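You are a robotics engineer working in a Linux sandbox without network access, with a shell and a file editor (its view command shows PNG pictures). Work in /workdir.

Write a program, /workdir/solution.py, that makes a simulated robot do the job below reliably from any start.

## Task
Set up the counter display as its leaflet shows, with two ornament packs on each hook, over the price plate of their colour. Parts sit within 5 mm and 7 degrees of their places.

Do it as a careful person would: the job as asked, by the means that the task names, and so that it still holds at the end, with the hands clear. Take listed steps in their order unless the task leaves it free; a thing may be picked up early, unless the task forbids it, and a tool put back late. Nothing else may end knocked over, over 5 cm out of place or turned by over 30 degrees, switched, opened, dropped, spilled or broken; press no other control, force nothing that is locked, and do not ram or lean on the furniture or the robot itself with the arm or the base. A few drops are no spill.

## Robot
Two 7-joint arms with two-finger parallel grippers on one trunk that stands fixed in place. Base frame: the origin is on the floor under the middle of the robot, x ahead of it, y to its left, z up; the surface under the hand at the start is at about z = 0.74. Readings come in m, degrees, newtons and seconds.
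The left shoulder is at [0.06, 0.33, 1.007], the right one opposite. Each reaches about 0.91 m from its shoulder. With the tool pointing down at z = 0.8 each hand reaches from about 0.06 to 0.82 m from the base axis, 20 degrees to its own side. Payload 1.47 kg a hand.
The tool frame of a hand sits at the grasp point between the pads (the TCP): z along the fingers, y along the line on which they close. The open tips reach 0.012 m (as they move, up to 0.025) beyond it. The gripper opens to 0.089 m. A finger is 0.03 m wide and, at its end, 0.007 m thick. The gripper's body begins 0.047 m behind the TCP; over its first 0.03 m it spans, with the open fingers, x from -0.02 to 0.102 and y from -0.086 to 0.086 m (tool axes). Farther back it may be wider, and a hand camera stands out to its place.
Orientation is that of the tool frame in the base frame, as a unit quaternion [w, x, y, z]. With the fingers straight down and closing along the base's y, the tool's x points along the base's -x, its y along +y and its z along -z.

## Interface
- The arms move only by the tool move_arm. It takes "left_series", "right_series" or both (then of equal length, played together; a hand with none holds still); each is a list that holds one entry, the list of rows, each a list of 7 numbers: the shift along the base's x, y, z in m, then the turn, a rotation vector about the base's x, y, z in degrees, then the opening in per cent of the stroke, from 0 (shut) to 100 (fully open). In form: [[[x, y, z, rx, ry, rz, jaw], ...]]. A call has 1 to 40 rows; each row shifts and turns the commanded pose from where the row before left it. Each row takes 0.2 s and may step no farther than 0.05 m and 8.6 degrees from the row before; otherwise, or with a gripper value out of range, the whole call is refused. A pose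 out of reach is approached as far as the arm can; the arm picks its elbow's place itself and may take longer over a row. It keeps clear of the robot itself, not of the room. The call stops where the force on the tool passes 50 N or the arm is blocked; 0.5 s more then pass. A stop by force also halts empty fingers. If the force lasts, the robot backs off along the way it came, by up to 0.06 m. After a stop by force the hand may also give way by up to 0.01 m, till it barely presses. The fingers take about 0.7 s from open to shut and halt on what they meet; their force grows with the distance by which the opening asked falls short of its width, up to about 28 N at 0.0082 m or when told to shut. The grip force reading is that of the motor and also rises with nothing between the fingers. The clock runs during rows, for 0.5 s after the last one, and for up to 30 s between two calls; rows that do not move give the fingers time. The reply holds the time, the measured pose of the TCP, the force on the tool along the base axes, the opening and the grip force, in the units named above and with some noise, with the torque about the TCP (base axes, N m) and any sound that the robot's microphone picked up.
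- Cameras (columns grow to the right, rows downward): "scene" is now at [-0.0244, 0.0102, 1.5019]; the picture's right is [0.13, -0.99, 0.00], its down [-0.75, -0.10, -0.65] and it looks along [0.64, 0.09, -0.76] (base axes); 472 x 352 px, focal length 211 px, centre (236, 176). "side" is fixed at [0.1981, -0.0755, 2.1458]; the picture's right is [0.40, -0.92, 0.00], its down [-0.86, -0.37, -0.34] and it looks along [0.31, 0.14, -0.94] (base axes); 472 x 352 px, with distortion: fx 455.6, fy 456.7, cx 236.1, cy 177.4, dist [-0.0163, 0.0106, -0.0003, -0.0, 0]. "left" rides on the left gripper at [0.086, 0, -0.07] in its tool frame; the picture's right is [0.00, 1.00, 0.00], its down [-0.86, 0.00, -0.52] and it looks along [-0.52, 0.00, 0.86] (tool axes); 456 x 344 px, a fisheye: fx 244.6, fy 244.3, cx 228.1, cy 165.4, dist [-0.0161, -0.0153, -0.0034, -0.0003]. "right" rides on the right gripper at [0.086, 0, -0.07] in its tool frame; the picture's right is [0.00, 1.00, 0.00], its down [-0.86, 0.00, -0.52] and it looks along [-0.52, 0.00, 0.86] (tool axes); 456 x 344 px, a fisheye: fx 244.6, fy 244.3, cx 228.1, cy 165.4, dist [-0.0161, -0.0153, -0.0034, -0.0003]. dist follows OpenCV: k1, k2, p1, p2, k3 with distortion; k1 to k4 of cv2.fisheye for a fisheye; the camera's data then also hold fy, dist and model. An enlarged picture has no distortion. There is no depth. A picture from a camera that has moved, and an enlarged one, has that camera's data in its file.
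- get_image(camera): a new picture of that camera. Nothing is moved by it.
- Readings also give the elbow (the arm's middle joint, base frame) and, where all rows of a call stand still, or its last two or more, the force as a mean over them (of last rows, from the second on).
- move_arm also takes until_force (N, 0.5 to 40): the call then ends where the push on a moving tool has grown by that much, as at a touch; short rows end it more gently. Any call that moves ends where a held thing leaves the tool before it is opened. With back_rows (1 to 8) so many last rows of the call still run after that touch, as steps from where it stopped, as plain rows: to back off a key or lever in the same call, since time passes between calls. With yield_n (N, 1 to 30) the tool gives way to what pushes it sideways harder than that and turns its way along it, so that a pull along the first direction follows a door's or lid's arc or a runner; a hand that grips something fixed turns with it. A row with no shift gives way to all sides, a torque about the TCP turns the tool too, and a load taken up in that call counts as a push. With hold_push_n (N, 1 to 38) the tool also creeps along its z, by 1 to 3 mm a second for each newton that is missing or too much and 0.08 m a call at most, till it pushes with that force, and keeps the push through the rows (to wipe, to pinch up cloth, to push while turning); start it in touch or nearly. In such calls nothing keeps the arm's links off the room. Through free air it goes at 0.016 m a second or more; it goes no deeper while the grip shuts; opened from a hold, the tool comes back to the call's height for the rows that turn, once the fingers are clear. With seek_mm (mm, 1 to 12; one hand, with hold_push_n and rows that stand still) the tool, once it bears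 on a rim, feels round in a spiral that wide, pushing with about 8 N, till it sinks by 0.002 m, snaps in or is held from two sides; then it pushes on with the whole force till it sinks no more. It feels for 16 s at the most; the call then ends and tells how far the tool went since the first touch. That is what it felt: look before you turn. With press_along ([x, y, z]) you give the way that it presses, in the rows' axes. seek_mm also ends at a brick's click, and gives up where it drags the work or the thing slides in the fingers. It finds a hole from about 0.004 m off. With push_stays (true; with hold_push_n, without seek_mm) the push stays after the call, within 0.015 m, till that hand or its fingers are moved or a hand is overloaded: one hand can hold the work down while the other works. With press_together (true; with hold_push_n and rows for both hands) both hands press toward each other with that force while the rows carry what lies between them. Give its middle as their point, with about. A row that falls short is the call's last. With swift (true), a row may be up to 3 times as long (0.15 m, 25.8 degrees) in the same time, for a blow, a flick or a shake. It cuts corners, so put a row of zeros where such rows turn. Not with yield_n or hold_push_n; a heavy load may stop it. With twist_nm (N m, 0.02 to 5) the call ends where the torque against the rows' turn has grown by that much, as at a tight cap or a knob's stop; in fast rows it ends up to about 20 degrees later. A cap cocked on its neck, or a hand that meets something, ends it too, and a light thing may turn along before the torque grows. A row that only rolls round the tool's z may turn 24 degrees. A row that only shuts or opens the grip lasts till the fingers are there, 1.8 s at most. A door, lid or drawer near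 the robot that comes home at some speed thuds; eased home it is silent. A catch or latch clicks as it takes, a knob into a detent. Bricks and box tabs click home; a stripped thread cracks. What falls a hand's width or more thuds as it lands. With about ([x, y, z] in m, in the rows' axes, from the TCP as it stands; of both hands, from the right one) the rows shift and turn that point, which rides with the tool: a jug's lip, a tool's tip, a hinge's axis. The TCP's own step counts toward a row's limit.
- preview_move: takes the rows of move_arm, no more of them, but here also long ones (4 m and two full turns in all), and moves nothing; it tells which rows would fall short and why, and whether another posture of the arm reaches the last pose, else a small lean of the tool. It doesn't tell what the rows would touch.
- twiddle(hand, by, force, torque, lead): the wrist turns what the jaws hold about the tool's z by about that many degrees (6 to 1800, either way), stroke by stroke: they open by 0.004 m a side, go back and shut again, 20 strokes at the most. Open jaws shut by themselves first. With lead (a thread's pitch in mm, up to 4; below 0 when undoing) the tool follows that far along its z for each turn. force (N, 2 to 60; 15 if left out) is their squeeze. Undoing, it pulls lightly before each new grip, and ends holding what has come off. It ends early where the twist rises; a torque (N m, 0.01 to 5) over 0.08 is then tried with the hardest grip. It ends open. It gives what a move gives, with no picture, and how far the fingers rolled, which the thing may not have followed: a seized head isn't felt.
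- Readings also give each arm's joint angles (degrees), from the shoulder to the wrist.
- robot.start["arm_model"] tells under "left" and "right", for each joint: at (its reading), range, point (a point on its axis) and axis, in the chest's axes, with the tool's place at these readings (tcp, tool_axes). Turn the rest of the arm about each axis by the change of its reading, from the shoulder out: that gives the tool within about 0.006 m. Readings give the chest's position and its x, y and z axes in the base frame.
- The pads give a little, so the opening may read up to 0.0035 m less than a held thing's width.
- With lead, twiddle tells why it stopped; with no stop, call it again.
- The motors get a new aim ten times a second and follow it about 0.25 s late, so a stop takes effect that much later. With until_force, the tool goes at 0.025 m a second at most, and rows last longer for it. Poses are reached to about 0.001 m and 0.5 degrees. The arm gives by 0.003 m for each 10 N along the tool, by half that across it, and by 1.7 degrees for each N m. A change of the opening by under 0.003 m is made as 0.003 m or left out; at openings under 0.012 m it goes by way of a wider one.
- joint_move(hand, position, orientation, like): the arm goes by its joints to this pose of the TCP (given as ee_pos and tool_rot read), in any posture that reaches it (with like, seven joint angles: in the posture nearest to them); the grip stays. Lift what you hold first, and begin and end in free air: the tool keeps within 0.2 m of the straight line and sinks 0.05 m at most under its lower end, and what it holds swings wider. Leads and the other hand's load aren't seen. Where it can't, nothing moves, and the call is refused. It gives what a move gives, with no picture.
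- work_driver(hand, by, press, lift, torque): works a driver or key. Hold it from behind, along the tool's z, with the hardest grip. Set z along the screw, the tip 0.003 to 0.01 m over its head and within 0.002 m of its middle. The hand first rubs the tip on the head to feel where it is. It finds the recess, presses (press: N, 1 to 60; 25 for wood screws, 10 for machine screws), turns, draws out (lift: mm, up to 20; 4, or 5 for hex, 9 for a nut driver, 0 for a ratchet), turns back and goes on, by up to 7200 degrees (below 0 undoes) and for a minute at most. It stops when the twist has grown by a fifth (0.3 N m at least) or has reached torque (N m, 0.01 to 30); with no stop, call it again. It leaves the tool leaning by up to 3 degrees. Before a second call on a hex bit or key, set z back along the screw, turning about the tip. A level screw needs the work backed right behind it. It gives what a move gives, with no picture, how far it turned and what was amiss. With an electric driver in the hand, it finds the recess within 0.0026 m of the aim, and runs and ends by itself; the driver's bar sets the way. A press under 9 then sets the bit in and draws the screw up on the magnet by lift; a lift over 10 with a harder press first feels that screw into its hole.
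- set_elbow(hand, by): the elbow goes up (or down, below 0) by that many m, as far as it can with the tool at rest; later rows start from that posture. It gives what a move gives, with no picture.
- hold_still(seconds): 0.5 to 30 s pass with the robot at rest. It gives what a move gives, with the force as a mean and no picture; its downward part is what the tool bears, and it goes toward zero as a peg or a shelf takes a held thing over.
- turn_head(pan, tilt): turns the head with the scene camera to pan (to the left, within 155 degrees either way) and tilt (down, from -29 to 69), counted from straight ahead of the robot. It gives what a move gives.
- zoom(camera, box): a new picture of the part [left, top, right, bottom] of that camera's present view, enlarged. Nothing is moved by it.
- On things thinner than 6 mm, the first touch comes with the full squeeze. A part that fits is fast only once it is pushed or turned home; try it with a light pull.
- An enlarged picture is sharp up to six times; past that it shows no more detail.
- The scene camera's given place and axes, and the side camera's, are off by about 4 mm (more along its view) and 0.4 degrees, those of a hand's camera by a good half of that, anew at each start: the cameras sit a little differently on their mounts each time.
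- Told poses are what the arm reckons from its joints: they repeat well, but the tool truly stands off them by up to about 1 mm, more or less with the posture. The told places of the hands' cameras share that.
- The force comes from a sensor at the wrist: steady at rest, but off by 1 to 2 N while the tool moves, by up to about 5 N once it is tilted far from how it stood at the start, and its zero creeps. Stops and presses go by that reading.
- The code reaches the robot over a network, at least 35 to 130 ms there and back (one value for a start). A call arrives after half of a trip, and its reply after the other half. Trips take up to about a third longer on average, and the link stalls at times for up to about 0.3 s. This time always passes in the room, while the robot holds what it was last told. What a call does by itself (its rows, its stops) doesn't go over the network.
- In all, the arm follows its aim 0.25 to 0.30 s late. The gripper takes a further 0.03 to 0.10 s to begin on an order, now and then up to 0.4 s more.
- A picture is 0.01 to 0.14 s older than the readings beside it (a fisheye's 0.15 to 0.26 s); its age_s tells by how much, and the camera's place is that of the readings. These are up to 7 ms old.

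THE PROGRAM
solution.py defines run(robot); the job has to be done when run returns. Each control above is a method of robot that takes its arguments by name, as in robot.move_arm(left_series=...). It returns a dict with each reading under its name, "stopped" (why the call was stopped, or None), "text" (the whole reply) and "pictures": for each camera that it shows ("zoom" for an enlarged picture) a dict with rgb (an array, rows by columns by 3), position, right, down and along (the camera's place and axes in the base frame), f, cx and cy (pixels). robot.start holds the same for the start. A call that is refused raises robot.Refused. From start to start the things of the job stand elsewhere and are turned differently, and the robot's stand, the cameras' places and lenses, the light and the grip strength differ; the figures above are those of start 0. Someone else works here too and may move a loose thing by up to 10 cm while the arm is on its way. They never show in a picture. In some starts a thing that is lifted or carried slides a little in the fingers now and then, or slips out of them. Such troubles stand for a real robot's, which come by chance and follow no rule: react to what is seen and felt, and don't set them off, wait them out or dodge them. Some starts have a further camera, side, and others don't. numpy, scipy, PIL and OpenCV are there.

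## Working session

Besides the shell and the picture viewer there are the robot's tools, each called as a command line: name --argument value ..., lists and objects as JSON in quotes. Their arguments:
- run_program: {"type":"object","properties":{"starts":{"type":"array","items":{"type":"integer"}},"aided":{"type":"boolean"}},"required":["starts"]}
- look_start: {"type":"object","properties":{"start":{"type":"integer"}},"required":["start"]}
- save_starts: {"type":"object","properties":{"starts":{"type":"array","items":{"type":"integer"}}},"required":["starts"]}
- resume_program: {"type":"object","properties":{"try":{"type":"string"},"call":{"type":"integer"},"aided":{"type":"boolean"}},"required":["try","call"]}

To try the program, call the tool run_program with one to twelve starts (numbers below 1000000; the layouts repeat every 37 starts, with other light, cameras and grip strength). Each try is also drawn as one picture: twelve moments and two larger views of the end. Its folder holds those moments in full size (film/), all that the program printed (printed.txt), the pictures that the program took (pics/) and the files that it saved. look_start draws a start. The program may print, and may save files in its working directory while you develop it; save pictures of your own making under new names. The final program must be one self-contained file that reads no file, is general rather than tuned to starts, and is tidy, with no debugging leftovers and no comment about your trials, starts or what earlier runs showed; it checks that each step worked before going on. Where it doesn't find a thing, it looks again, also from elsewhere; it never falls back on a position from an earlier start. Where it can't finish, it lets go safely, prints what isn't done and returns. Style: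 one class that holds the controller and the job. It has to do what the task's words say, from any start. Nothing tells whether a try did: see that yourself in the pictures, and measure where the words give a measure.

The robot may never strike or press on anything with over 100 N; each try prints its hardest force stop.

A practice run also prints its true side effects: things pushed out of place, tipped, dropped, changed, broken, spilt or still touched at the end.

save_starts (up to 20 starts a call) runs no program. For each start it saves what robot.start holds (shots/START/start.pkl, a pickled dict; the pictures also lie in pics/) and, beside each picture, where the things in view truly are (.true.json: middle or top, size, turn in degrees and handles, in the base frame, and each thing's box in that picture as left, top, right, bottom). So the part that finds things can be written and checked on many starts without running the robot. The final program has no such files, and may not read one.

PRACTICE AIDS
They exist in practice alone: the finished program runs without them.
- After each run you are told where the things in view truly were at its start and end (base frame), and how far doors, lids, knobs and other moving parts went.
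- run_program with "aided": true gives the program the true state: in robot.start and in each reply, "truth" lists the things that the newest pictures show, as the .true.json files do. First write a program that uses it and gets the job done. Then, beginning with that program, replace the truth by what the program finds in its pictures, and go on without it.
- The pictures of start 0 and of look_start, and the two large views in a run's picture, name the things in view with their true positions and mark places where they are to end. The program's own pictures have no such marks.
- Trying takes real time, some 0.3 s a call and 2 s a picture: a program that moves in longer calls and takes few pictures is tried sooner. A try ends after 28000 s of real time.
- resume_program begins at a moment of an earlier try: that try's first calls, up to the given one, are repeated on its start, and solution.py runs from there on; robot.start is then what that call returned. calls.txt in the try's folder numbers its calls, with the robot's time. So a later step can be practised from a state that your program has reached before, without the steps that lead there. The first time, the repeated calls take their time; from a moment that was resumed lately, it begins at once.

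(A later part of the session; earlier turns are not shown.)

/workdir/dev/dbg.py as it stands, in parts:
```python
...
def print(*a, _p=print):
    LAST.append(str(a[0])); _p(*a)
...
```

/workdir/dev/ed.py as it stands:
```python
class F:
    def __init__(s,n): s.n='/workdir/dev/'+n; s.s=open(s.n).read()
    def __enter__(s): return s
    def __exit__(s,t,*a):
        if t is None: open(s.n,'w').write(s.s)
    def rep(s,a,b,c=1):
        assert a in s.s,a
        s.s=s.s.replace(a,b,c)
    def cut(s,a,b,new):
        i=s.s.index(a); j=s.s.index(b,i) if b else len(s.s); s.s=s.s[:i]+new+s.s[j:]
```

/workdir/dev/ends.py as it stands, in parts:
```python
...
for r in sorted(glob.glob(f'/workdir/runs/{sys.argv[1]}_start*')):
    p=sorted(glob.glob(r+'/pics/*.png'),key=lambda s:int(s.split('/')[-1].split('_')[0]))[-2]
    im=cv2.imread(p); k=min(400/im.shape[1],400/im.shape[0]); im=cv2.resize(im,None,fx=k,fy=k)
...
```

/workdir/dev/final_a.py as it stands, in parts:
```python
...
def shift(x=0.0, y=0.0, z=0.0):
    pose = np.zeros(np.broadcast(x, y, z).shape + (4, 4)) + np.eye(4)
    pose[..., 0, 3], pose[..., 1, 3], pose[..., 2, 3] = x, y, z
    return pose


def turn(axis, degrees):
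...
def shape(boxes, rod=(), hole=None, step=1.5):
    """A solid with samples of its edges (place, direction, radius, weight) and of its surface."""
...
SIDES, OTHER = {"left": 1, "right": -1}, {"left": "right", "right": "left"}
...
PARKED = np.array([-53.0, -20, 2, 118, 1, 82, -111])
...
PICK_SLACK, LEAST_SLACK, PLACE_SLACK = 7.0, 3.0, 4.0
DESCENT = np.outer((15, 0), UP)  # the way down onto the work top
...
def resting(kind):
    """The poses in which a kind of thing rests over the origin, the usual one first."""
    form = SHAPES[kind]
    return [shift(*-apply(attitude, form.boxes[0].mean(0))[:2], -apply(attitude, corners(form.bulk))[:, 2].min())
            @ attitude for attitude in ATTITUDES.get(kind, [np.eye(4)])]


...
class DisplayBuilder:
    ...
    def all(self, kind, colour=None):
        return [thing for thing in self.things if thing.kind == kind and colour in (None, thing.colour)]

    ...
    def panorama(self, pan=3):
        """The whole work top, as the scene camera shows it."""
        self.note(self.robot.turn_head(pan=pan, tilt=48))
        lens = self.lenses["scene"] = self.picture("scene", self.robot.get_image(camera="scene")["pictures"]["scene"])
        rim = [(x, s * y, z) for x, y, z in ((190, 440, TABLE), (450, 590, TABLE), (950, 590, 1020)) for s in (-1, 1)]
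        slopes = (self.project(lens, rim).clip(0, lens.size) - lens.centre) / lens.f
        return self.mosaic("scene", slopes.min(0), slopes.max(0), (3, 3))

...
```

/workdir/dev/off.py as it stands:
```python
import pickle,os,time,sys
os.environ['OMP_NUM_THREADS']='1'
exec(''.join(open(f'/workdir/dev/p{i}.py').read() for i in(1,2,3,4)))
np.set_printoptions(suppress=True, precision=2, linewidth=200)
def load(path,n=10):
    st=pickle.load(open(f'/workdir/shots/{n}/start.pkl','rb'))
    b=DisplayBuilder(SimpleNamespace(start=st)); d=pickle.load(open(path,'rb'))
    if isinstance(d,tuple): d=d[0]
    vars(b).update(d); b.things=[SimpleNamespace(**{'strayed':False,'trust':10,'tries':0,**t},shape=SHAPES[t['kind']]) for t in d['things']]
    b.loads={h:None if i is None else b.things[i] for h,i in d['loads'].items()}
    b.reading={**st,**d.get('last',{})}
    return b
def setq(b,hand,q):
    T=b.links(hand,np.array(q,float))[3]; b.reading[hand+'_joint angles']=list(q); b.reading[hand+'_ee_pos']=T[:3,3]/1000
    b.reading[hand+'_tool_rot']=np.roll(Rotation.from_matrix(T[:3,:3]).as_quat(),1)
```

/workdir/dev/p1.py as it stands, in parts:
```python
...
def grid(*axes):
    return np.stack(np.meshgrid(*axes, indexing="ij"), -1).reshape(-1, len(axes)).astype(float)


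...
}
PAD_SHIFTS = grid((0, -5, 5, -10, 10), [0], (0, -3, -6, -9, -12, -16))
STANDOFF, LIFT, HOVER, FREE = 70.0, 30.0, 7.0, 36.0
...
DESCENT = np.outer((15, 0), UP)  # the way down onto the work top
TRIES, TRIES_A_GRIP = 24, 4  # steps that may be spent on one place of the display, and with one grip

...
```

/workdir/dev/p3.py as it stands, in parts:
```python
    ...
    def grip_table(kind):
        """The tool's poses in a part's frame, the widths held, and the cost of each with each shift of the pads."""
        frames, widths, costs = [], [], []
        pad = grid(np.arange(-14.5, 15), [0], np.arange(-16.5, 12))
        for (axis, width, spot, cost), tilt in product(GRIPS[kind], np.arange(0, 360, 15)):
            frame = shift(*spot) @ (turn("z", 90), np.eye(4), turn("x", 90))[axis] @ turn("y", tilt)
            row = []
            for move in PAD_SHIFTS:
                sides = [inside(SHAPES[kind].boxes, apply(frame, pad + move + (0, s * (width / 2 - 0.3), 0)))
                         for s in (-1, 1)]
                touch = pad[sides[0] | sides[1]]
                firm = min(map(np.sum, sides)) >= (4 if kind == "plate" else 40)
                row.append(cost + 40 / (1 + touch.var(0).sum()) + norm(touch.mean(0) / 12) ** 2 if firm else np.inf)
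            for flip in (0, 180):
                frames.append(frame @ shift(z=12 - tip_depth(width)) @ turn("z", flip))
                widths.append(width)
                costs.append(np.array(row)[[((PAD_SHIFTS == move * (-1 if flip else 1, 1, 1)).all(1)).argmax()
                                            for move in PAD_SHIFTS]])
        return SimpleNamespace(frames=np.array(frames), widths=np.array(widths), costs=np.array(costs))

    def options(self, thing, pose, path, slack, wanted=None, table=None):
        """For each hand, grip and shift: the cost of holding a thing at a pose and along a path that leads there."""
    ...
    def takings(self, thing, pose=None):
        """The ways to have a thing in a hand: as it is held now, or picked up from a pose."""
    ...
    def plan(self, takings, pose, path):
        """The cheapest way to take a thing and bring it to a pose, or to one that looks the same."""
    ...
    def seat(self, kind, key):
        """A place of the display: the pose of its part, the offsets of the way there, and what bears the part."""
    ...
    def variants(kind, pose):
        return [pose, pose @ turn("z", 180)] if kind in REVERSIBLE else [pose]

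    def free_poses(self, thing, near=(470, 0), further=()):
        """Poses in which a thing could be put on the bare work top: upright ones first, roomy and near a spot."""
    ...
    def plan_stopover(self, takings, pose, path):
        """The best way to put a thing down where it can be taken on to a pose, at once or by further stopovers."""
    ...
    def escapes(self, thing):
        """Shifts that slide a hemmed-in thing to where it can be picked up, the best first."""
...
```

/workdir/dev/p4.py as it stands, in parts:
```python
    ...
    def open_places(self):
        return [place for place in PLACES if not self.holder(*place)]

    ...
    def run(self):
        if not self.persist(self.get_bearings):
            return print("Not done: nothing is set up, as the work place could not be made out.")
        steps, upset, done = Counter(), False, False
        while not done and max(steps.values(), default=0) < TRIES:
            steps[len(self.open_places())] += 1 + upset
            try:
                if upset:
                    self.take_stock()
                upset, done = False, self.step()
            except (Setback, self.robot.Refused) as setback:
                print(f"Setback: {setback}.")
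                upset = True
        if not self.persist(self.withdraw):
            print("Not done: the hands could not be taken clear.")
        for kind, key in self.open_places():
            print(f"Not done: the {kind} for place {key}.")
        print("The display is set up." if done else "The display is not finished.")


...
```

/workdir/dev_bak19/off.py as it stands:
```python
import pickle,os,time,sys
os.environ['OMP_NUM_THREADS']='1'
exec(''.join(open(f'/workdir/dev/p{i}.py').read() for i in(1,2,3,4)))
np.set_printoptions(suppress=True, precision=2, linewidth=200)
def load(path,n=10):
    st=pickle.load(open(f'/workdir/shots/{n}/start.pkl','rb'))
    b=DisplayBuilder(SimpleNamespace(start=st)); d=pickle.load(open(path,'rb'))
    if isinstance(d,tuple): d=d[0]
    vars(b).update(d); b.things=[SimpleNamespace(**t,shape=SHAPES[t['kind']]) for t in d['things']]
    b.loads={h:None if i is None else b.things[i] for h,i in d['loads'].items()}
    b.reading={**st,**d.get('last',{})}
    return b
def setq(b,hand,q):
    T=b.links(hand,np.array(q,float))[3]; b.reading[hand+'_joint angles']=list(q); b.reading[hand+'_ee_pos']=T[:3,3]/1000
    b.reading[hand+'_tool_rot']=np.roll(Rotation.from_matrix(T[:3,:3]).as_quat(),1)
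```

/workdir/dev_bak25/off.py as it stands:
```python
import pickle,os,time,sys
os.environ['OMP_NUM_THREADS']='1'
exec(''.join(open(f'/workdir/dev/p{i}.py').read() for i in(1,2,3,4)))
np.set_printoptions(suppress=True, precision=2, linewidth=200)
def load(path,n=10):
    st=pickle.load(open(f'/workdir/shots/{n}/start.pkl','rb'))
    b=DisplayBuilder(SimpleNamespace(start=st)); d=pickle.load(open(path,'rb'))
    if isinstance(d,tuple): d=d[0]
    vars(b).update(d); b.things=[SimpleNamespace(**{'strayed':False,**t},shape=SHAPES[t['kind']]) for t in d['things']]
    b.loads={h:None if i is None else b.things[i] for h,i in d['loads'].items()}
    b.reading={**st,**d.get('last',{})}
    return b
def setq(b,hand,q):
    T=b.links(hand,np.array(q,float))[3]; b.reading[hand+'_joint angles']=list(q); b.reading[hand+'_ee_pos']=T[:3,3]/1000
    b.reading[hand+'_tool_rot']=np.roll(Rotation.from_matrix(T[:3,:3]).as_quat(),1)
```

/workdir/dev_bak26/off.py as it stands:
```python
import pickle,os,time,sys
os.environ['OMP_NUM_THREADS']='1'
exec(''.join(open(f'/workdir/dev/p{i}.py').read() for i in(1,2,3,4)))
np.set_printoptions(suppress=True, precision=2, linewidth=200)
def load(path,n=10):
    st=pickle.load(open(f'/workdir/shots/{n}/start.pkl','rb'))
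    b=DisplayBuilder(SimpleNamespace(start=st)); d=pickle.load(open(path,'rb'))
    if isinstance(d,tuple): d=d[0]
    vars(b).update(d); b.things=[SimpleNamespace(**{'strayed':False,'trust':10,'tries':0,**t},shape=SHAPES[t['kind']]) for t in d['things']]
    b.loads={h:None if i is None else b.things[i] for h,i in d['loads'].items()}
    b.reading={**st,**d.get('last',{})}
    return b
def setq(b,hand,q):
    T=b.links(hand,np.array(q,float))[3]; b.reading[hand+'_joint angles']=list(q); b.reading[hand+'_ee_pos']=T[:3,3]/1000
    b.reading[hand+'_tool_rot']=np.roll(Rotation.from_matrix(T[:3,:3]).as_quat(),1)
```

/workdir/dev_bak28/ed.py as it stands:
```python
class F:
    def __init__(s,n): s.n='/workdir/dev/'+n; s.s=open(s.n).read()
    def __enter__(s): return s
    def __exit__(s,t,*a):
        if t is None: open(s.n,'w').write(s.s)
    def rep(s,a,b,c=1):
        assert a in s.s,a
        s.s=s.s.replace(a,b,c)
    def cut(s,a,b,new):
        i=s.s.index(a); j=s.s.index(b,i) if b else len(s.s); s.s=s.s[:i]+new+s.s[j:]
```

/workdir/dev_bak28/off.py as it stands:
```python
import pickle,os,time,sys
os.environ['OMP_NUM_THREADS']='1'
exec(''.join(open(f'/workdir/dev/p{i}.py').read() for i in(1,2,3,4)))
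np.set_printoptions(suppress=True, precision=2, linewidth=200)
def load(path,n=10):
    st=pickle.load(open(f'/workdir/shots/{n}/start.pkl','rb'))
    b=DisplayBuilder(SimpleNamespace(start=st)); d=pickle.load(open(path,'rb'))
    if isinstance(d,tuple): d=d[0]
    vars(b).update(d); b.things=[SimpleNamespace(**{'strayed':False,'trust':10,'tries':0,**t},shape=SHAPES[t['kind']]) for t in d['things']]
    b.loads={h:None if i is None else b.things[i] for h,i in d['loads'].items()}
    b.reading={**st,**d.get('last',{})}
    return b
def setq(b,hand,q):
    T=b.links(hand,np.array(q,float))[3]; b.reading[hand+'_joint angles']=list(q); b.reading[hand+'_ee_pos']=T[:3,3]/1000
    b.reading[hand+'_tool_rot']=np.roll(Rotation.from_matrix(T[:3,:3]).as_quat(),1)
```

View /workdir/v/a.png

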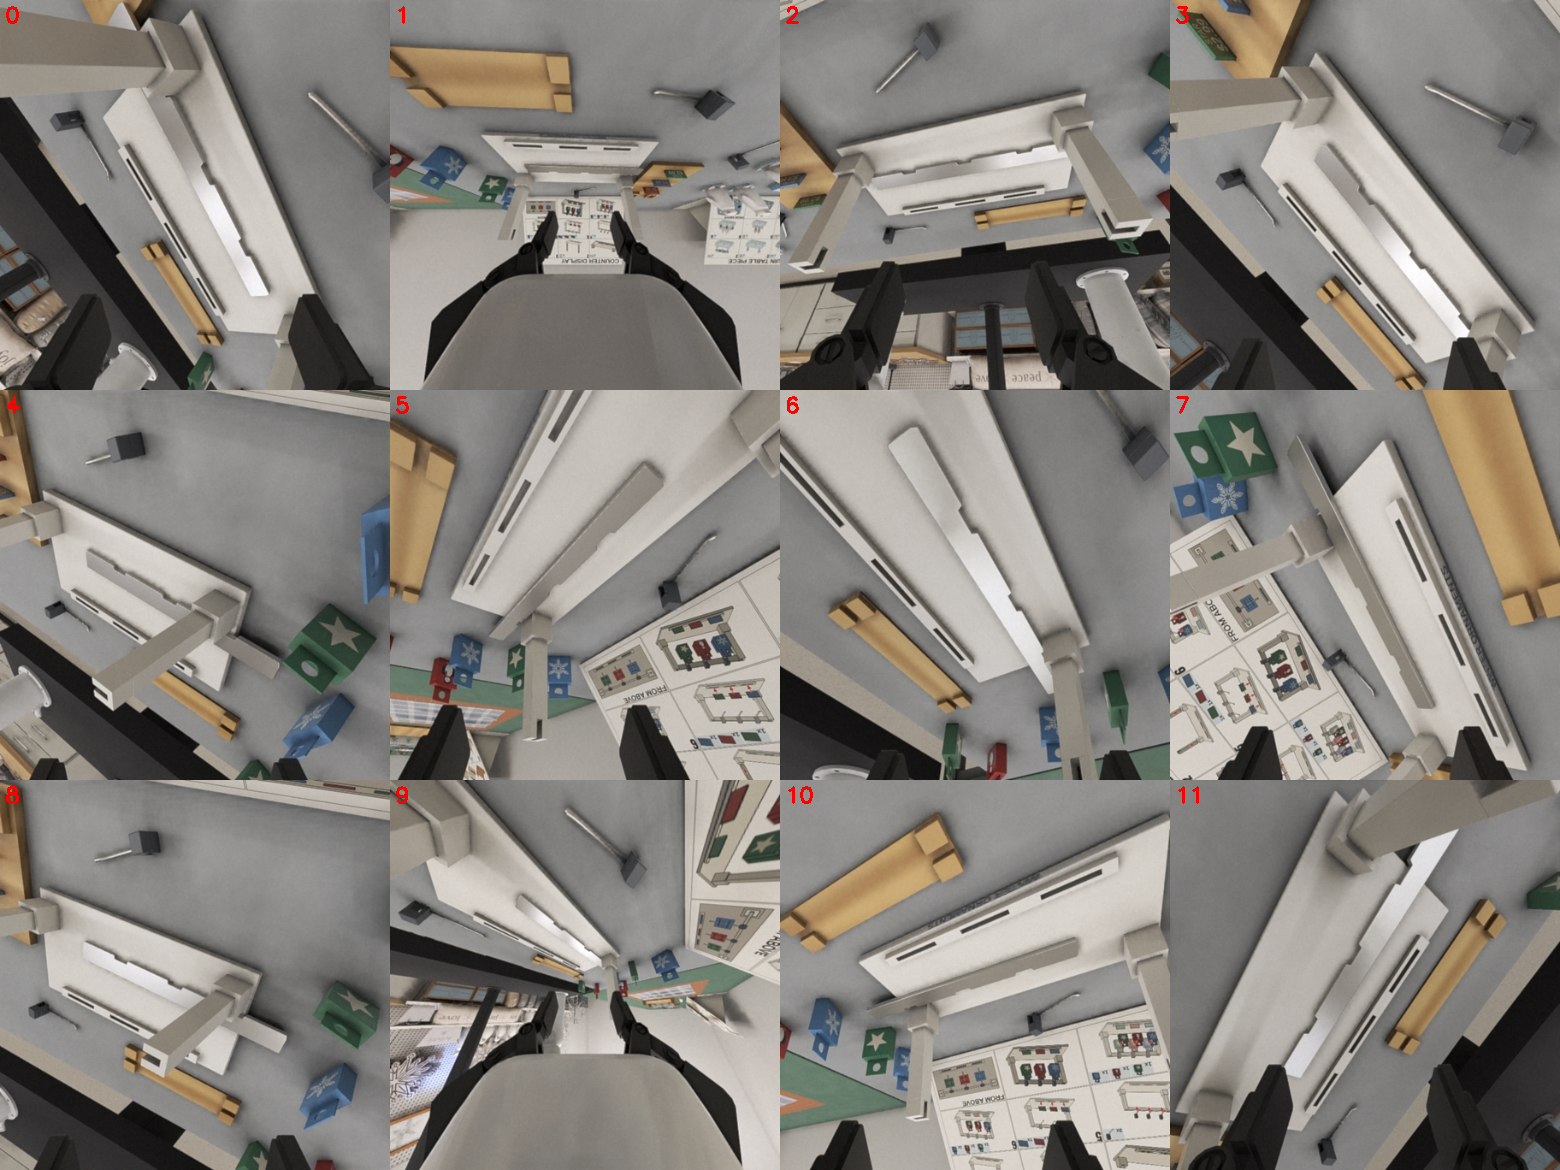

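```bash
cd /workdir; ls -d runs/*_start{2,39,76,113} 2>/dev/null; for r in $(ls -d runs/*_start{2,39} 2>/dev/null | tail -2); do echo $r; grep "^==" $r/log.txt | head -6; done; sed -n '183,595p' runs/030_start187/calls.txt | awk '{s=substr($4,1,1); if($4=="turn_head") printf "\n%s ",$1; printf "%s",s}'; cat dev/t_drag.py | head -30
```

```text
runs/009_start2
runs/021_start39
runs/024_start2
runs/024_start39
runs/024_start2
== #81 t89 cpu65 real304 upright -1
== #100 t150 cpu70 real376 upright -1
== #116 t171 cpu79 real424 upright 1
== #151 t233 cpu91 real537 bar 0
== #187 t294 cpu103 real635 hook blue
== #224 t353 cpu114 real735 hook red
runs/024_start39
== #79 t87 cpu62 real285 upright -1
== #113 t168 cpu75 real400 upright 1
== #164 t251 cpu87 real539 bar 0
== #199 t308 cpu99 real631 hook blue
== #235 t368 cpu110 real729 hook red
== #270 t425 cpu121 real817 hook green
mjmmmmmmjjj
194 tgzzzzzzzzzzmjjhzjjhzjjhzmjmmmmmjjj
229 tgzzzzzzzzzzmjjjhzjjhzjjjhzjjhzjjhzjjjhzmjjjmmmmmjjj
281 tgzzzzzzzzzzmjjjjhzjjjhzjjhzjhzjjjhzjjhzmjjmmmmmjjj
332 tgzzzzzzzzzzmjjjhzjjjhzjjhzmjjmmmmmmjjj
371 tgzzzzzzzzzzmjjjhzjjhzjjhzmjjjmmmmmjjj
409 tgzzzzzzzzzzmjjhzjjjjhzjjhzmjmmmmmjjj
446 tgzzzzzzzzzzmjjjhzjjhzjjjhzmjjmmmmmmjjj
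485 tgzzzzzzzzzzmjjjhzjjhzjjhzmjjmmmmmmjj
522 tgzzzzzzzzzzmjjjhzjjjhzjjjhzmjjmmmmmmjjj
562 tgzzzzzzzzzzmjhzjjhzjhzmjmmmmmmjjjexec(open('/workdir/dev/feas.py').read().split("if __name__")[0])
cases=[(35,'pack',('red',1),1,(62,-21)),(27,'pack',('red',0),2,(95,40)),(5,'pack',('red',0),1,(28,0)),(9,'pack',('green',1),2,(27,45)),(20,'pack',('blue',1),1,(-21,55)),(33,'pack',('red',1),1,(3,15)),(7,'plate','red',1,(0,0)),(12,'plate','green',1,(40,-10))]
for n,kind,key,a,xy in cases[int(sys.argv[1])::2]:
    b=world(n); t0=time.time(); idx=PLACES.index((kind,key))
    for k,ky in PLACES[:idx]:
        t=b.loose(k,ky)[0]; t.pose=b.seat(k,ky)[0]; t.place=ky
    th=b.loose(kind,key)[0]; base=b.all('base')[0].pose; b.wary=False
    th.pose=base@shift(*xy,12)@turn('z',80)@resting(kind)[a]
    es=b.escapes(th); b.escapes=lambda t:es
    p=b.plan_drag(th)
    print(n,key,a,xy,'yaw',round(np.degrees(np.arctan2(base[1,0],base[0,0]))),np.round(base[:2,3]),[np.round(e@base[:3,:3])[:2].tolist() for e in es],p and (p.hand,np.round(p.move@base[:3,:3]),np.round(p.tool[:3,2]@base[:3,:3],2)),'%.0fs'%(time.time()-t0),flush=True)
```

```bash
cd /workdir; cat > dev/t_187.py <<'E'
exec(open('/workdir/dev/off.py').read())
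b=load('/workdir/runs/024_start2/state0151.pkl'); b.visits=[]
for x in SIDES: setq(b,x,PARKED)
bar=b.all('bar')[0]; base=b.all('base')[0].pose; pose,path,_=b.seat('bar',0)
for x,y,yaw in eval(sys.argv[1]):
    att=resting('bar')[1]
    bar.pose=base@shift(x,y,12)@turn('z',yaw)@att
    print('bar',x,y,yaw,'notches toward',np.round(base[:3,:3].T@bar.pose[:3,2],1))
    for b.wary in (True,False):
        t0=time.time(); tk=b.takings(bar); pl=b.plan(tk,pose,path); so=b.plan_stopover(tk,pose,path)
        print(' wary',b.wary,'pick %.1f n%d plan %.1f stop %.1f'%(tk.costs.min(),np.isfinite(tk.costs).any(2).sum(),pl.cost,so.cost),'%.0fs'%(time.time()-t0),flush=True)
    if np.isinf(min(pl.cost,so.cost)):
        es=b.escapes(bar); print(' escapes',[np.round(e@base[:3,:3])[:2].tolist() for e in es])
E
(python3 dev/t_187.py "[(0,-5,180),(35,5,180)]" > /tmp/a.txt 2>&1 & python3 dev/t_187.py "[(75,8,180),(75,-5,180)]" > /tmp/b.txt 2>&1; wait); cat /tmp/a.txt /tmp/b.txt
```

```text
bar 0 -5 180 notches toward [0. 1. 0.]
 wary True pick 2.3 n28 plan inf stop inf 13s
 wary False pick 2.3 n28 plan inf stop inf 13s
 escapes [[27.0, 13.0], [30.0, 1.0], [28.0, -10.0], [-28.0, 10.0], [22.0, -20.0], [-30.0, -1.0], [-27.0, -13.0], [-20.0, -22.0]]
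bar 35 5 180 notches toward [0. 1. 0.]
 wary True pick 2.3 n28 plan inf stop inf 13s
 wary False pick 2.3 n28 plan inf stop inf 13s
 escapes [[30.0, 1.0], [28.0, -10.0], [22.0, -20.0], [13.0, -27.0], [-30.0, -1.0], [-27.0, -13.0], [1.0, -30.0], [-20.0, -22.0], [-10.0, -28.0]]
bar 75 8 180 notches toward [0. 1. 0.]
 wary True pick 2.2 n28 plan inf stop inf 14s
 wary False pick 2.2 n28 plan inf stop inf 13s
 escapes [[-30.0, -1.0], [1.0, -30.0], [-10.0, -28.0], [-27.0, -13.0], [-20.0, -22.0], [13.0, -27.0], [28.0, -10.0], [22.0, -20.0], [30.0, 1.0]]
bar 75 -5 180 notches toward [0. 1. 0.]
 wary True pick 2.2 n28 plan inf stop inf 14s
 wary False pick 2.2 n28 plan inf stop inf 13s
 escapes [[-28.0, 10.0], [-30.0, -1.0], [-27.0, -13.0], [-10.0, -28.0], [30.0, 1.0], [-20.0, -22.0], [27.0, 13.0], [1.0, -30.0], [22.0, -20.0], [13.0, -27.0]]
```

```bash
cd /workdir; cat > dev/t_187b.py <<'E'
exec(open('/workdir/dev/off.py').read())
b=load('/workdir/runs/024_start2/state0151.pkl'); b.visits=[]
for x in SIDES: setq(b,x,PARKED)
bar=b.all('bar')[0]; base=b.all('base')[0].pose; pose,path,_=b.seat('bar',0)
bar.pose=base@shift(0,-5,12)@turn('z',180)@resting('bar')[1]
tb=b.grip_tables['bar']
def show(c):
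    return ' '.join('%s:w%d x%d z(%.1f,%.1f) %.1f'%('LR'[h],tb.widths[r],tb.frames[r][0,3],tb.frames[r][1,2],tb.frames[r][2,2],c[h,r].min()) for h,r in zip(*np.nonzero(np.isfinite(c).any(2))))
tk=b.takings(bar); print('picks',show(tk.costs))
on=np.min([b.options(bar,t,path,PLACE_SLACK) for t in b.variants('bar',pose)],0)
c=on.copy(); c[:,tb.widths==6]=np.inf; print('onward w22',show(c)); print('n w6',np.isfinite(on[:,tb.widths==6]).any(2).sum())
fp=list(b.free_poses(bar)); print(len(fp))
for s in fp[:40]:
    c=b.takings(bar,s).costs; print(np.round(s[:3,3]),'up',np.round(s[2,:3]),'yaw',round(np.degrees(np.arctan2(s[1,0],s[0,0]))),'rem %.1f'%(c+on).min(),'bring %.1f'%b.plan(tk,s,DESCENT).cost)
E
python3 dev/t_187b.py | cut -c1-900
```

```text
picks L:w22 x0 z(-1.0,0.0) 2.3 L:w22 x0 z(-1.0,0.0) 2.3 L:w22 x-3 z(-1.0,0.0) 4.7 L:w22 x-3 z(-1.0,0.0) 4.7 L:w22 x3 z(-1.0,0.0) 5.0 L:w22 x3 z(-1.0,0.0) 5.0 L:w22 x-37 z(-1.0,0.0) 2.7 L:w22 x-37 z(-1.0,0.0) 2.7 L:w22 x-40 z(-1.0,0.0) 5.1 L:w22 x-40 z(-1.0,0.0) 5.1 L:w22 x37 z(-1.0,0.0) 2.8 L:w22 x37 z(-1.0,0.0) 2.8 L:w22 x40 z(-1.0,0.0) 5.4 L:w22 x40 z(-1.0,0.0) 5.4 R:w22 x0 z(-1.0,0.0) 2.4 R:w22 x0 z(-1.0,0.0) 2.4 R:w22 x-3 z(-1.0,0.0) 5.1 R:w22 x-3 z(-1.0,0.0) 5.1 R:w22 x3 z(-1.0,0.0) 4.7 R:w22 x3 z(-1.0,0.0) 4.7 R:w22 x-37 z(-1.0,0.0) 2.9 R:w22 x-37 z(-1.0,0.0) 2.9 R:w22 x-40 z(-1.0,0.0) 5.5 R:w22 x-40 z(-1.0,0.0) 5.5 R:w22 x37 z(-1.0,0.0) 2.8 R:w22 x37 z(-1.0,0.0) 2.8 R:w22 x40 z(-1.0,0.0) 5.0 R:w22 x40 z(-1.0,0.0) 5.0
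onward w22 L:w22 x-9 z(0.7,-0.0) 3.6 L:w22 x9 z(-0.7,0.0) 3.6 L:w22 x-48 z(0.5,-0.0) 3.1 L:w22 x-48 z(0.5,-0.0) 3.2 L:w22 x-46 z(0.7,-0.0) 3.9 L:w22 x-46 z(0.7,-0.0) 3.9 L:w22 x-25 z(0.5,-0.0) 3.2 L:w22 x-25 z(-0.5,0.0) 3.8 L:w22 x25 z(-0.5,0.0) 3.2 L:w22 x25 z(0.5,-0.0) 3.8 L:w22 x48 z(-0.5,0.0) 3.1 L:w22 x48 z(-0.5,0.0) 3.2 L:w22 x46 z(-0.7,0.0) 3.9 L:w22 x46 z(-0.7,0.0) 3.9 L:w22 x-104 z(0.7,-0.0) 5.9 L:w22 x-104 z(0.7,-0.0) 5.9 L:w22 x-101 z(0.9,-0.0) 7.6 L:w22 x-101 z(0.9,-0.0) 7.6 L:w22 x-83 z(-0.5,0.0) 4.8 L:w22 x83 z(0.5,-0.0) 4.8 L:w22 x104 z(-0.7,0.0) 5.9 L:w22 x104 z(-0.7,0.0) 5.9 L:w22 x101 z(-0.9,0.0) 7.6 L:w22 x101 z(-0.9,0.0) 7.6 R:w22 x-9 z(-0.7,0.0) 4.0 R:w22 x9 z(0.7,-0.0) 4.0 R:w22 x-43 z(-0.9,0.0) 7.1 R:w22 x-43 z(-0.9,0.0) 7.1 R:w22 x-27 z(0.7,-0.0) 4.4 R:w22 x-25 z(0.5,-0.0) 3.8 R:w22 x27 z(-0.7,0.0) 4.4 R:w22 x25 z(-0.5,0.0) 3.8 R:w22 x43 z(0.9,-0.0) 7.1 R:w22 x43 
n w6 148
18
[750. 275. 740.] up [0. 0. 1.] yaw 90 rem 2.9 bring inf
[750. 200. 740.] up [0. 0. 1.] yaw 90 rem 2.6 bring inf
[750. 200. 740.] up [0. 0. 1.] yaw 135 rem 2.6 bring inf
[675. 300. 740.] up [0. 0. 1.] yaw 0 rem inf bring inf
[ 675. -400.  740.] up [0. 0. 1.] yaw 0 rem 2.2 bring inf
[600. -75. 740.] up [0. 0. 1.] yaw 90 rem 2.3 bring inf
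[750. 350. 740.] up [0. 0. 1.] yaw 45 rem 5.7 bring inf
[ 600. -375.  740.] up [0. 0. 1.] yaw 0 rem 2.2 bring inf
[741. 275. 743.] up [0. 1. 0.] yaw 90 rem inf bring 6.0
[759. 275. 743.] up [0. 1. 0.] yaw -90 rem inf bring 5.9
[741. 200. 743.] up [0. 1. 0.] yaw 90 rem inf bring 5.1
[744. 194. 743.] up [0. 1. 0.] yaw 135 rem inf bring 5.1
[759. 200. 743.] up [0. 1. 0.] yaw -90 rem inf bring 4.9
[756. 206. 743.] up [0. 1. 0.] yaw -45 rem inf bring 5.0
[675. 309. 743.] up [0. 1. 0.] yaw 0 rem inf bring inf
[675. 291. 743.] up [0. 1. 0.] yaw 180 rem inf bring inf
[ 675. -391.  743.] up [0. 1. 0.] yaw 0 rem inf bring 4.8
[ 675. -409.  743.] up [0. 1. 0.] yaw 180 rem inf bring 4.8
```

```bash
cd /workdir; cat > dev/seq.py <<'E'
import sys,glob,cv2,numpy as np,json
r='/workdir/runs/'+sys.argv[1]
C=[l.split() for l in open(r+'/calls.txt')]
P=sorted(glob.glob(r+'/pics/*.png'),key=lambda s:int(s.split('/')[-1].split('_')[0]))
P=[p for p in P if not p.split('/')[-1].startswith('000')]
pc=[int(c[0]) for c in C if c[3] in('zoom','get_image')]
assert len(P)==len(pc),(len(P),len(pc))
M=dict(zip(pc,P))
if sys.argv[2]=='s':
    a,b=map(int,sys.argv[3:5]); print(''.join(('\n%s:'%c[0] if c[3]=='turn_head' else '')+(' %s'%c[0] if c[3]=='zoom' and C[i-1][3] not in('zoom','get_image') else '')+c[3][0] for i,c in enumerate(C) if a<=int(c[0])<=b))
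else:
    ims=[]
    for n in map(int,sys.argv[2:]):
        im=cv2.imread(M[n]); s=min(390/im.shape[1],390/im.shape[0]); im=cv2.resize(im,None,fx=s,fy=s)
        im=np.pad(im,((0,390-im.shape[0]),(0,390-im.shape[1]),(0,0))); cv2.putText(im,str(n),(5,22),0,.7,(0,0,255),2); ims.append(im)
    while len(ims)%4: ims.append(ims[0]*0)
    cv2.imwrite('/workdir/v/a.png',np.vstack([np.hstack(ims[i:i+4]) for i in range(0,len(ims),4)]))
E
for s in 192 193; do n=$(grep -n turn_head runs/030_start$s/calls.txt | sed -n 2p | cut -d: -f1); echo "== $s"; python3 dev/seq.py 030_start$s s $((n-22)) $((n+45)); done; echo == 189;  python3 dev/seq.py 030_start189 s 300 560
```

```text
== 192
mmmmm 222zzjjmjj 229zzmmmmjjjj
239:tgzzzzzzzzzzmjjjh 256zjh 259zjjjh 264zmjj 268zzmmmmjjjmmjjh 282zzm
== 193
mmmm 228zzjjmjjjm 237zzmmmmmjj
246:tgzzzzzzzzzzmjjh 262zjjh 266zjjh 270zmjjj 275zzmmmmjjjmjjjh 289zzm
== 189
jjjjjh 306zzmh 310zzzzzzmmmmmmmm 324zzjjmjjjmmmjjj
338:tgzzzzzzzzzzmjjjmmmmmjj
361:tgzzzzzzzzzzmjjjh 378zjjh 382zjjjh 387zjjjmjjjm 396zzmmmmjjmjjmjjjmjjjjm
417:tgzzzzzzzzzzmjjjmjjjjjh 440zzmmmmm 447zzmjjjmjjjjjjm 461zzmmmmjjmmjjh 474zzmmmmm 481zzmjjjjjjjj
492:tgzzzzzzzzzzmjjj 508zzmmmmjjjmmjjjh 523zzmh 527zzzzmmmmmm 537zzjjjmj 544zzmmmmjjjmjjjh 558zzm
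```

```bash
cd /workdir; python3 dev/seq.py 030_start192 229 230 256 268; cp v/a.png /tmp/a1.png;  python3 dev/seq.py 030_start193 237 238 262 275; cp v/a.png /tmp/a2.png; python3 dev/seq.py 030_start189 324 325 378 382 396 440 447 461;  python3 -c "
import cv2,numpy as np
cv2.imwrite('v/a.png',np.vstack([cv2.imread(p) for p in('/tmp/a1.png','/tmp/a2.png','v/a.png')]))"
```

```text
(no output)
```

View /workdir/v/a.png

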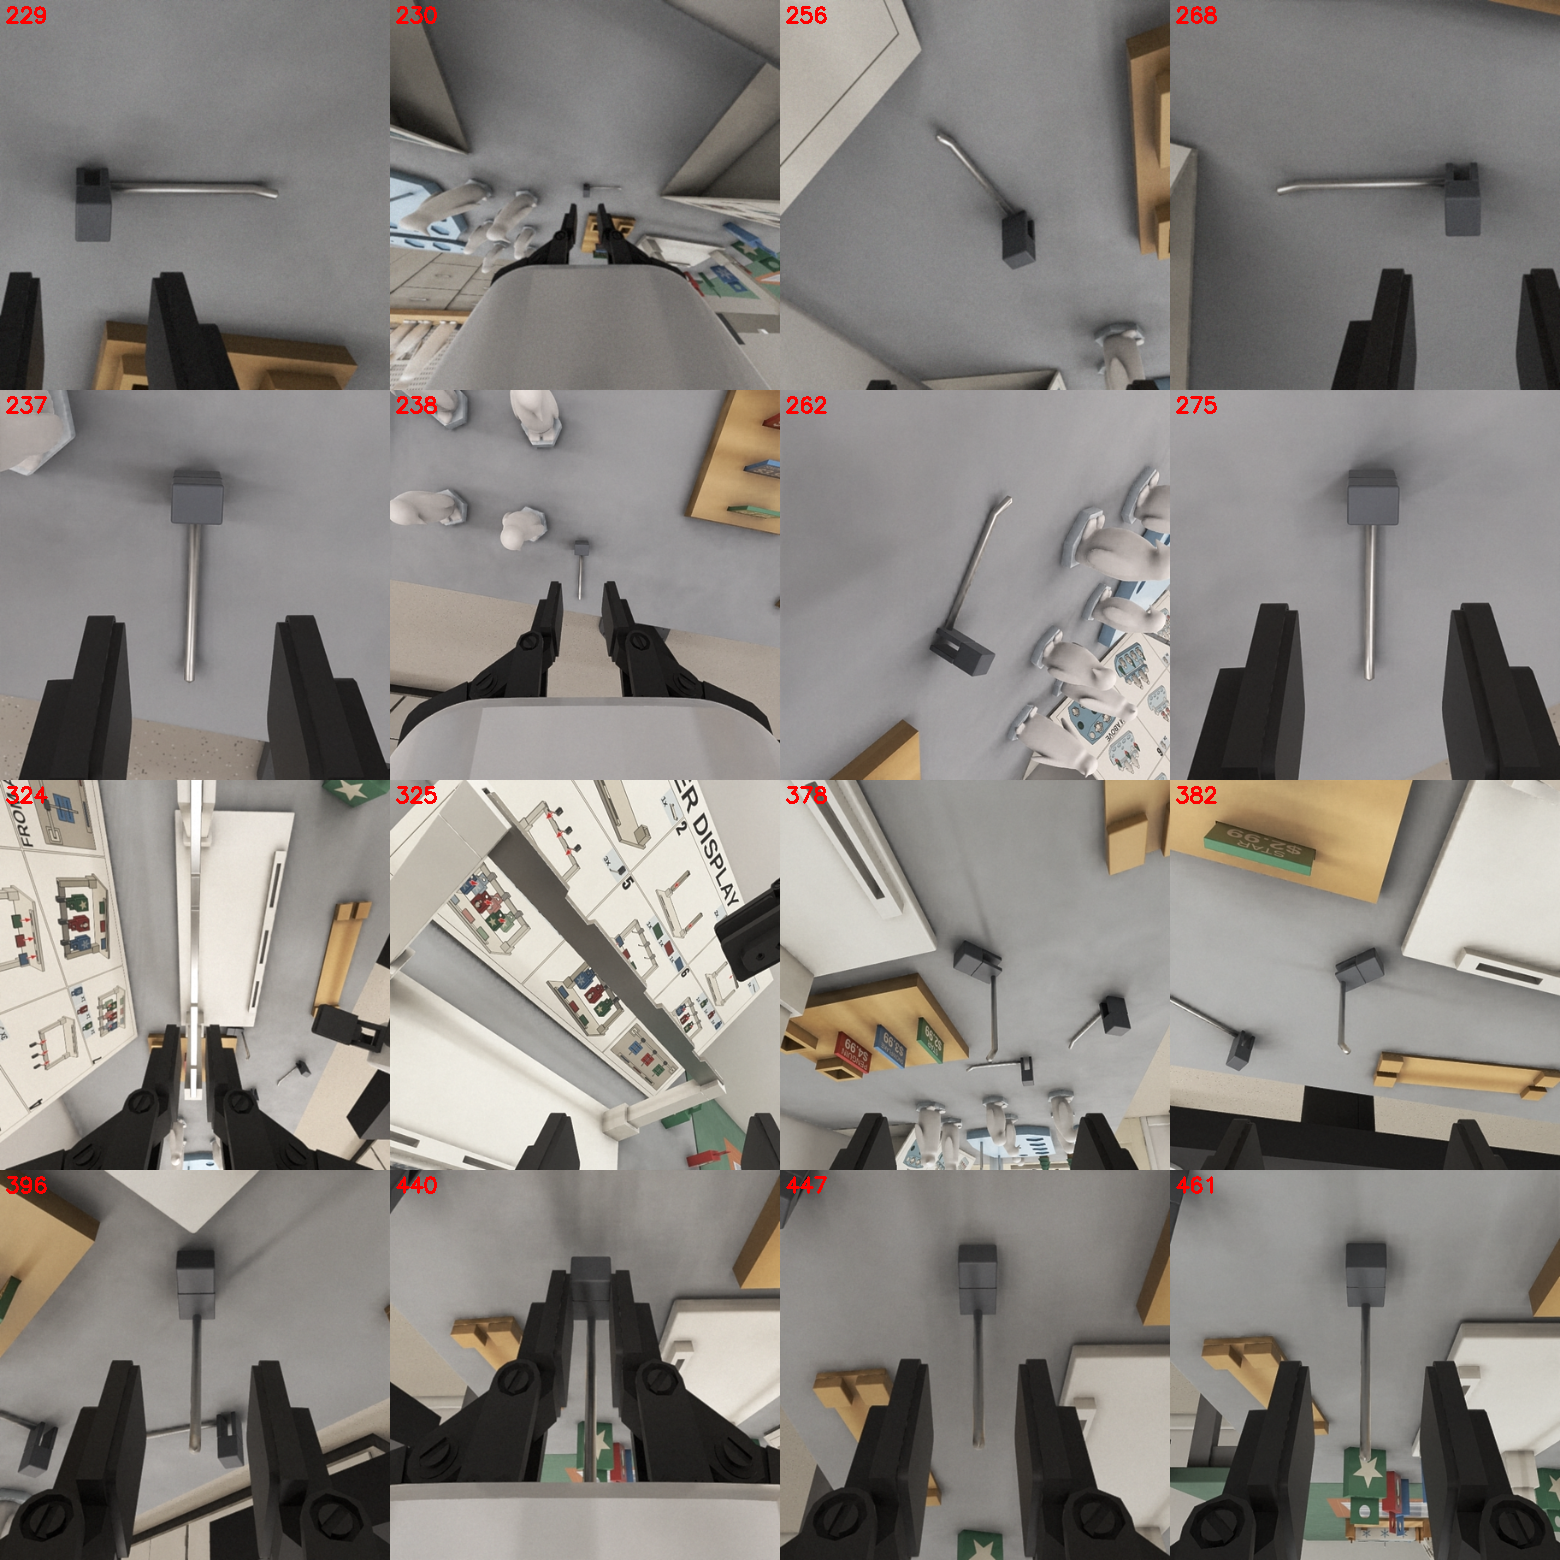

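```bash
cd /workdir/dev; python3 - <<'E'
from ed import F
with F('p3.py') as f:
    f.rep('''firm = min(map(np.sum, sides)) >= (4 if kind == "plate" else 40)''','''firm = min(map(np.sum, sides)) >= LEAST_TOUCH.get(kind, 40)''')
with F('p1.py') as f:
    f.rep('''PAD_SHIFTS = grid(''','''LEAST_TOUCH = {"plate": 4, "bar": 15}  # the area of a pad that has to bear on the narrow sides of these
PAD_SHIFTS = grid(''')
    f.rep('TRIES, TRIES_A_GRIP = 24, 4','TRIES, TRIES_A_GRIP = 32, 4')
with F('p4.py') as f:
    f.rep('while not done and max(steps.values(), default=0) < TRIES:','while not done and steps[len(self.open_places())] < TRIES:')
E
cd ..; python3 dev/t_187b.py | head -1 | tr ' ' '\n' | paste -sd' ' | sed 's/ \([LR]:\)/\n\1/g' | sort -u | awk '{print $3,$4}' | sort | uniq | tr '\n' ';' ; echo; python3 dev/t_187.py "[(0,-5,180),(75,8,180),(0,-5,0)]"
```

```text
 ;z(-0.7,0.0) 10.4;z(-0.7,0.0) 9.2;z(-0.7,0.0) 9.3;z(-0.9,0.0) 6.1;z(-0.9,0.0) 6.2;z(-0.9,0.0) 6.9;z(-0.9,0.0) 8.1;z(-0.9,0.0) 8.6;z(-0.9,0.0) 8.9;z(-1.0,0.0) 2.3;z(-1.0,0.0) 2.4;z(-1.0,0.0) 2.7;z(-1.0,0.0) 2.8;z(-1.0,0.0) 2.9;z(-1.0,0.0) 4.2;z(-1.0,0.0) 4.3;z(-1.0,0.0) 4.5;z(-1.0,0.0) 4.6;z(-1.0,0.0) 4.8;z(-1.0,0.0) 5.0;z(-1.0,0.0) 5.1;z(-1.0,0.0) 5.4;z(-1.0,0.0) 5.5;
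bar 0 -5 180 notches toward [0. 1. 0.]
 wary True pick 2.3 n53 plan 15.5 stop 22.1 14s
 wary False pick 2.3 n53 plan 15.5 stop 22.1 14s
bar 75 8 180 notches toward [0. 1. 0.]
 wary True pick 2.2 n42 plan inf stop 22.1 14s
 wary False pick 2.2 n42 plan inf stop 22.1 14s
bar 0 -5 0 notches toward [-0. -1.  0.]
 wary True pick 2.3 n54 plan 16.3 stop 22.1 14s
 wary False pick 2.3 n62 plan 16.3 stop 22.1 14s
```

```bash
cd /workdir/dev; cat drop.txt mkdrop.py mk.py; ls ../shots | tr '\n' ' '
```

```text
DROP = {4464: {'upright': 260, 'hook': 120}, 4231: {'bar': 250, 'plate': 200}, 4298: {'bar': 300, 'pack': 130}, 4451: {'upright': 400, 'pack': 200}, 4517: {'plate': 300, 'upright': 150}, 4504: {'pack': 150, 'hook': 300}, 3943: {'bar': 200, 'hook': 400}, 3960: {'upright': 200, 'plate': 140}}
import pickle,sys
D=eval(sys.argv[1])
out={round(pickle.load(open(f'/workdir/shots/{n}/start.pkl','rb'))['left_ee_pos'][0]*1e4):v for n,v in D.items()}
assert len(out)==len(D)
open('/workdir/dev/drop.txt','w').write('DROP = %r\n'%out); print(out)
import sys,zlib,base64
a=dict(x.split('=',1) for x in sys.argv[1:] if '=' in x)
s=''.join(open(f'/workdir/dev/p{i}.py').read() for i in(1,2,3,4))
if 'final' not in sys.argv:
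    for x,y in (("told):\n            picture.pose = pose\n","told):\n            picture.fitted = picture.pose; picture.pose = pose\n"),("        return share * min(1, sum(tinted)","        thing.why = (round(share, 2), round(sum(tinted) / (len(tinted) + 1), 2), round(thing.seen, 2))\n        return share * min(1, sum(tinted)")):
        assert s.count(x)==1,x; s=s.replace(x,y)
    s+=open('/workdir/dev/dbg.py').read()
    r=a.get('resume')
    s+='VERBOSE=%s\nSTOP=%s\nRESUME=%r\nRESUME_AT=%s\n'%(a.get('v','0'),a.get('stop','None'),r and base64.b64encode(zlib.compress(open(r,'rb').read())),r and int(r[-8:-4]))
    if r: s+='ARM_MODEL=%r\n'%__import__('pickle').load(open('/workdir/dev/arm_model.pkl','rb'))
    if 'extra' in a: s+=open(a['extra']).read()
open('/workdir/solution.py','w').write(s); compile(s,'s','exec'); print(len(s.splitlines()),'lines')
0 1 10 11 12 13 14 15 16 17 18 19 2 20 21 22 23 24 25 26 27 28 29 3 30 31 32 33 34 35 36 4 5 6 7 8 9 
```

```bash
cd /workdir/dev; python3 mkdrop.py "{2:{'bar':90},7:{'bar':110}}"; python3 mk.py extra=drop.txt "stop=('plate','blue')"
```

```text
{4378: {'bar': 90}, 4464: {'bar': 110}}
2224 lines
```

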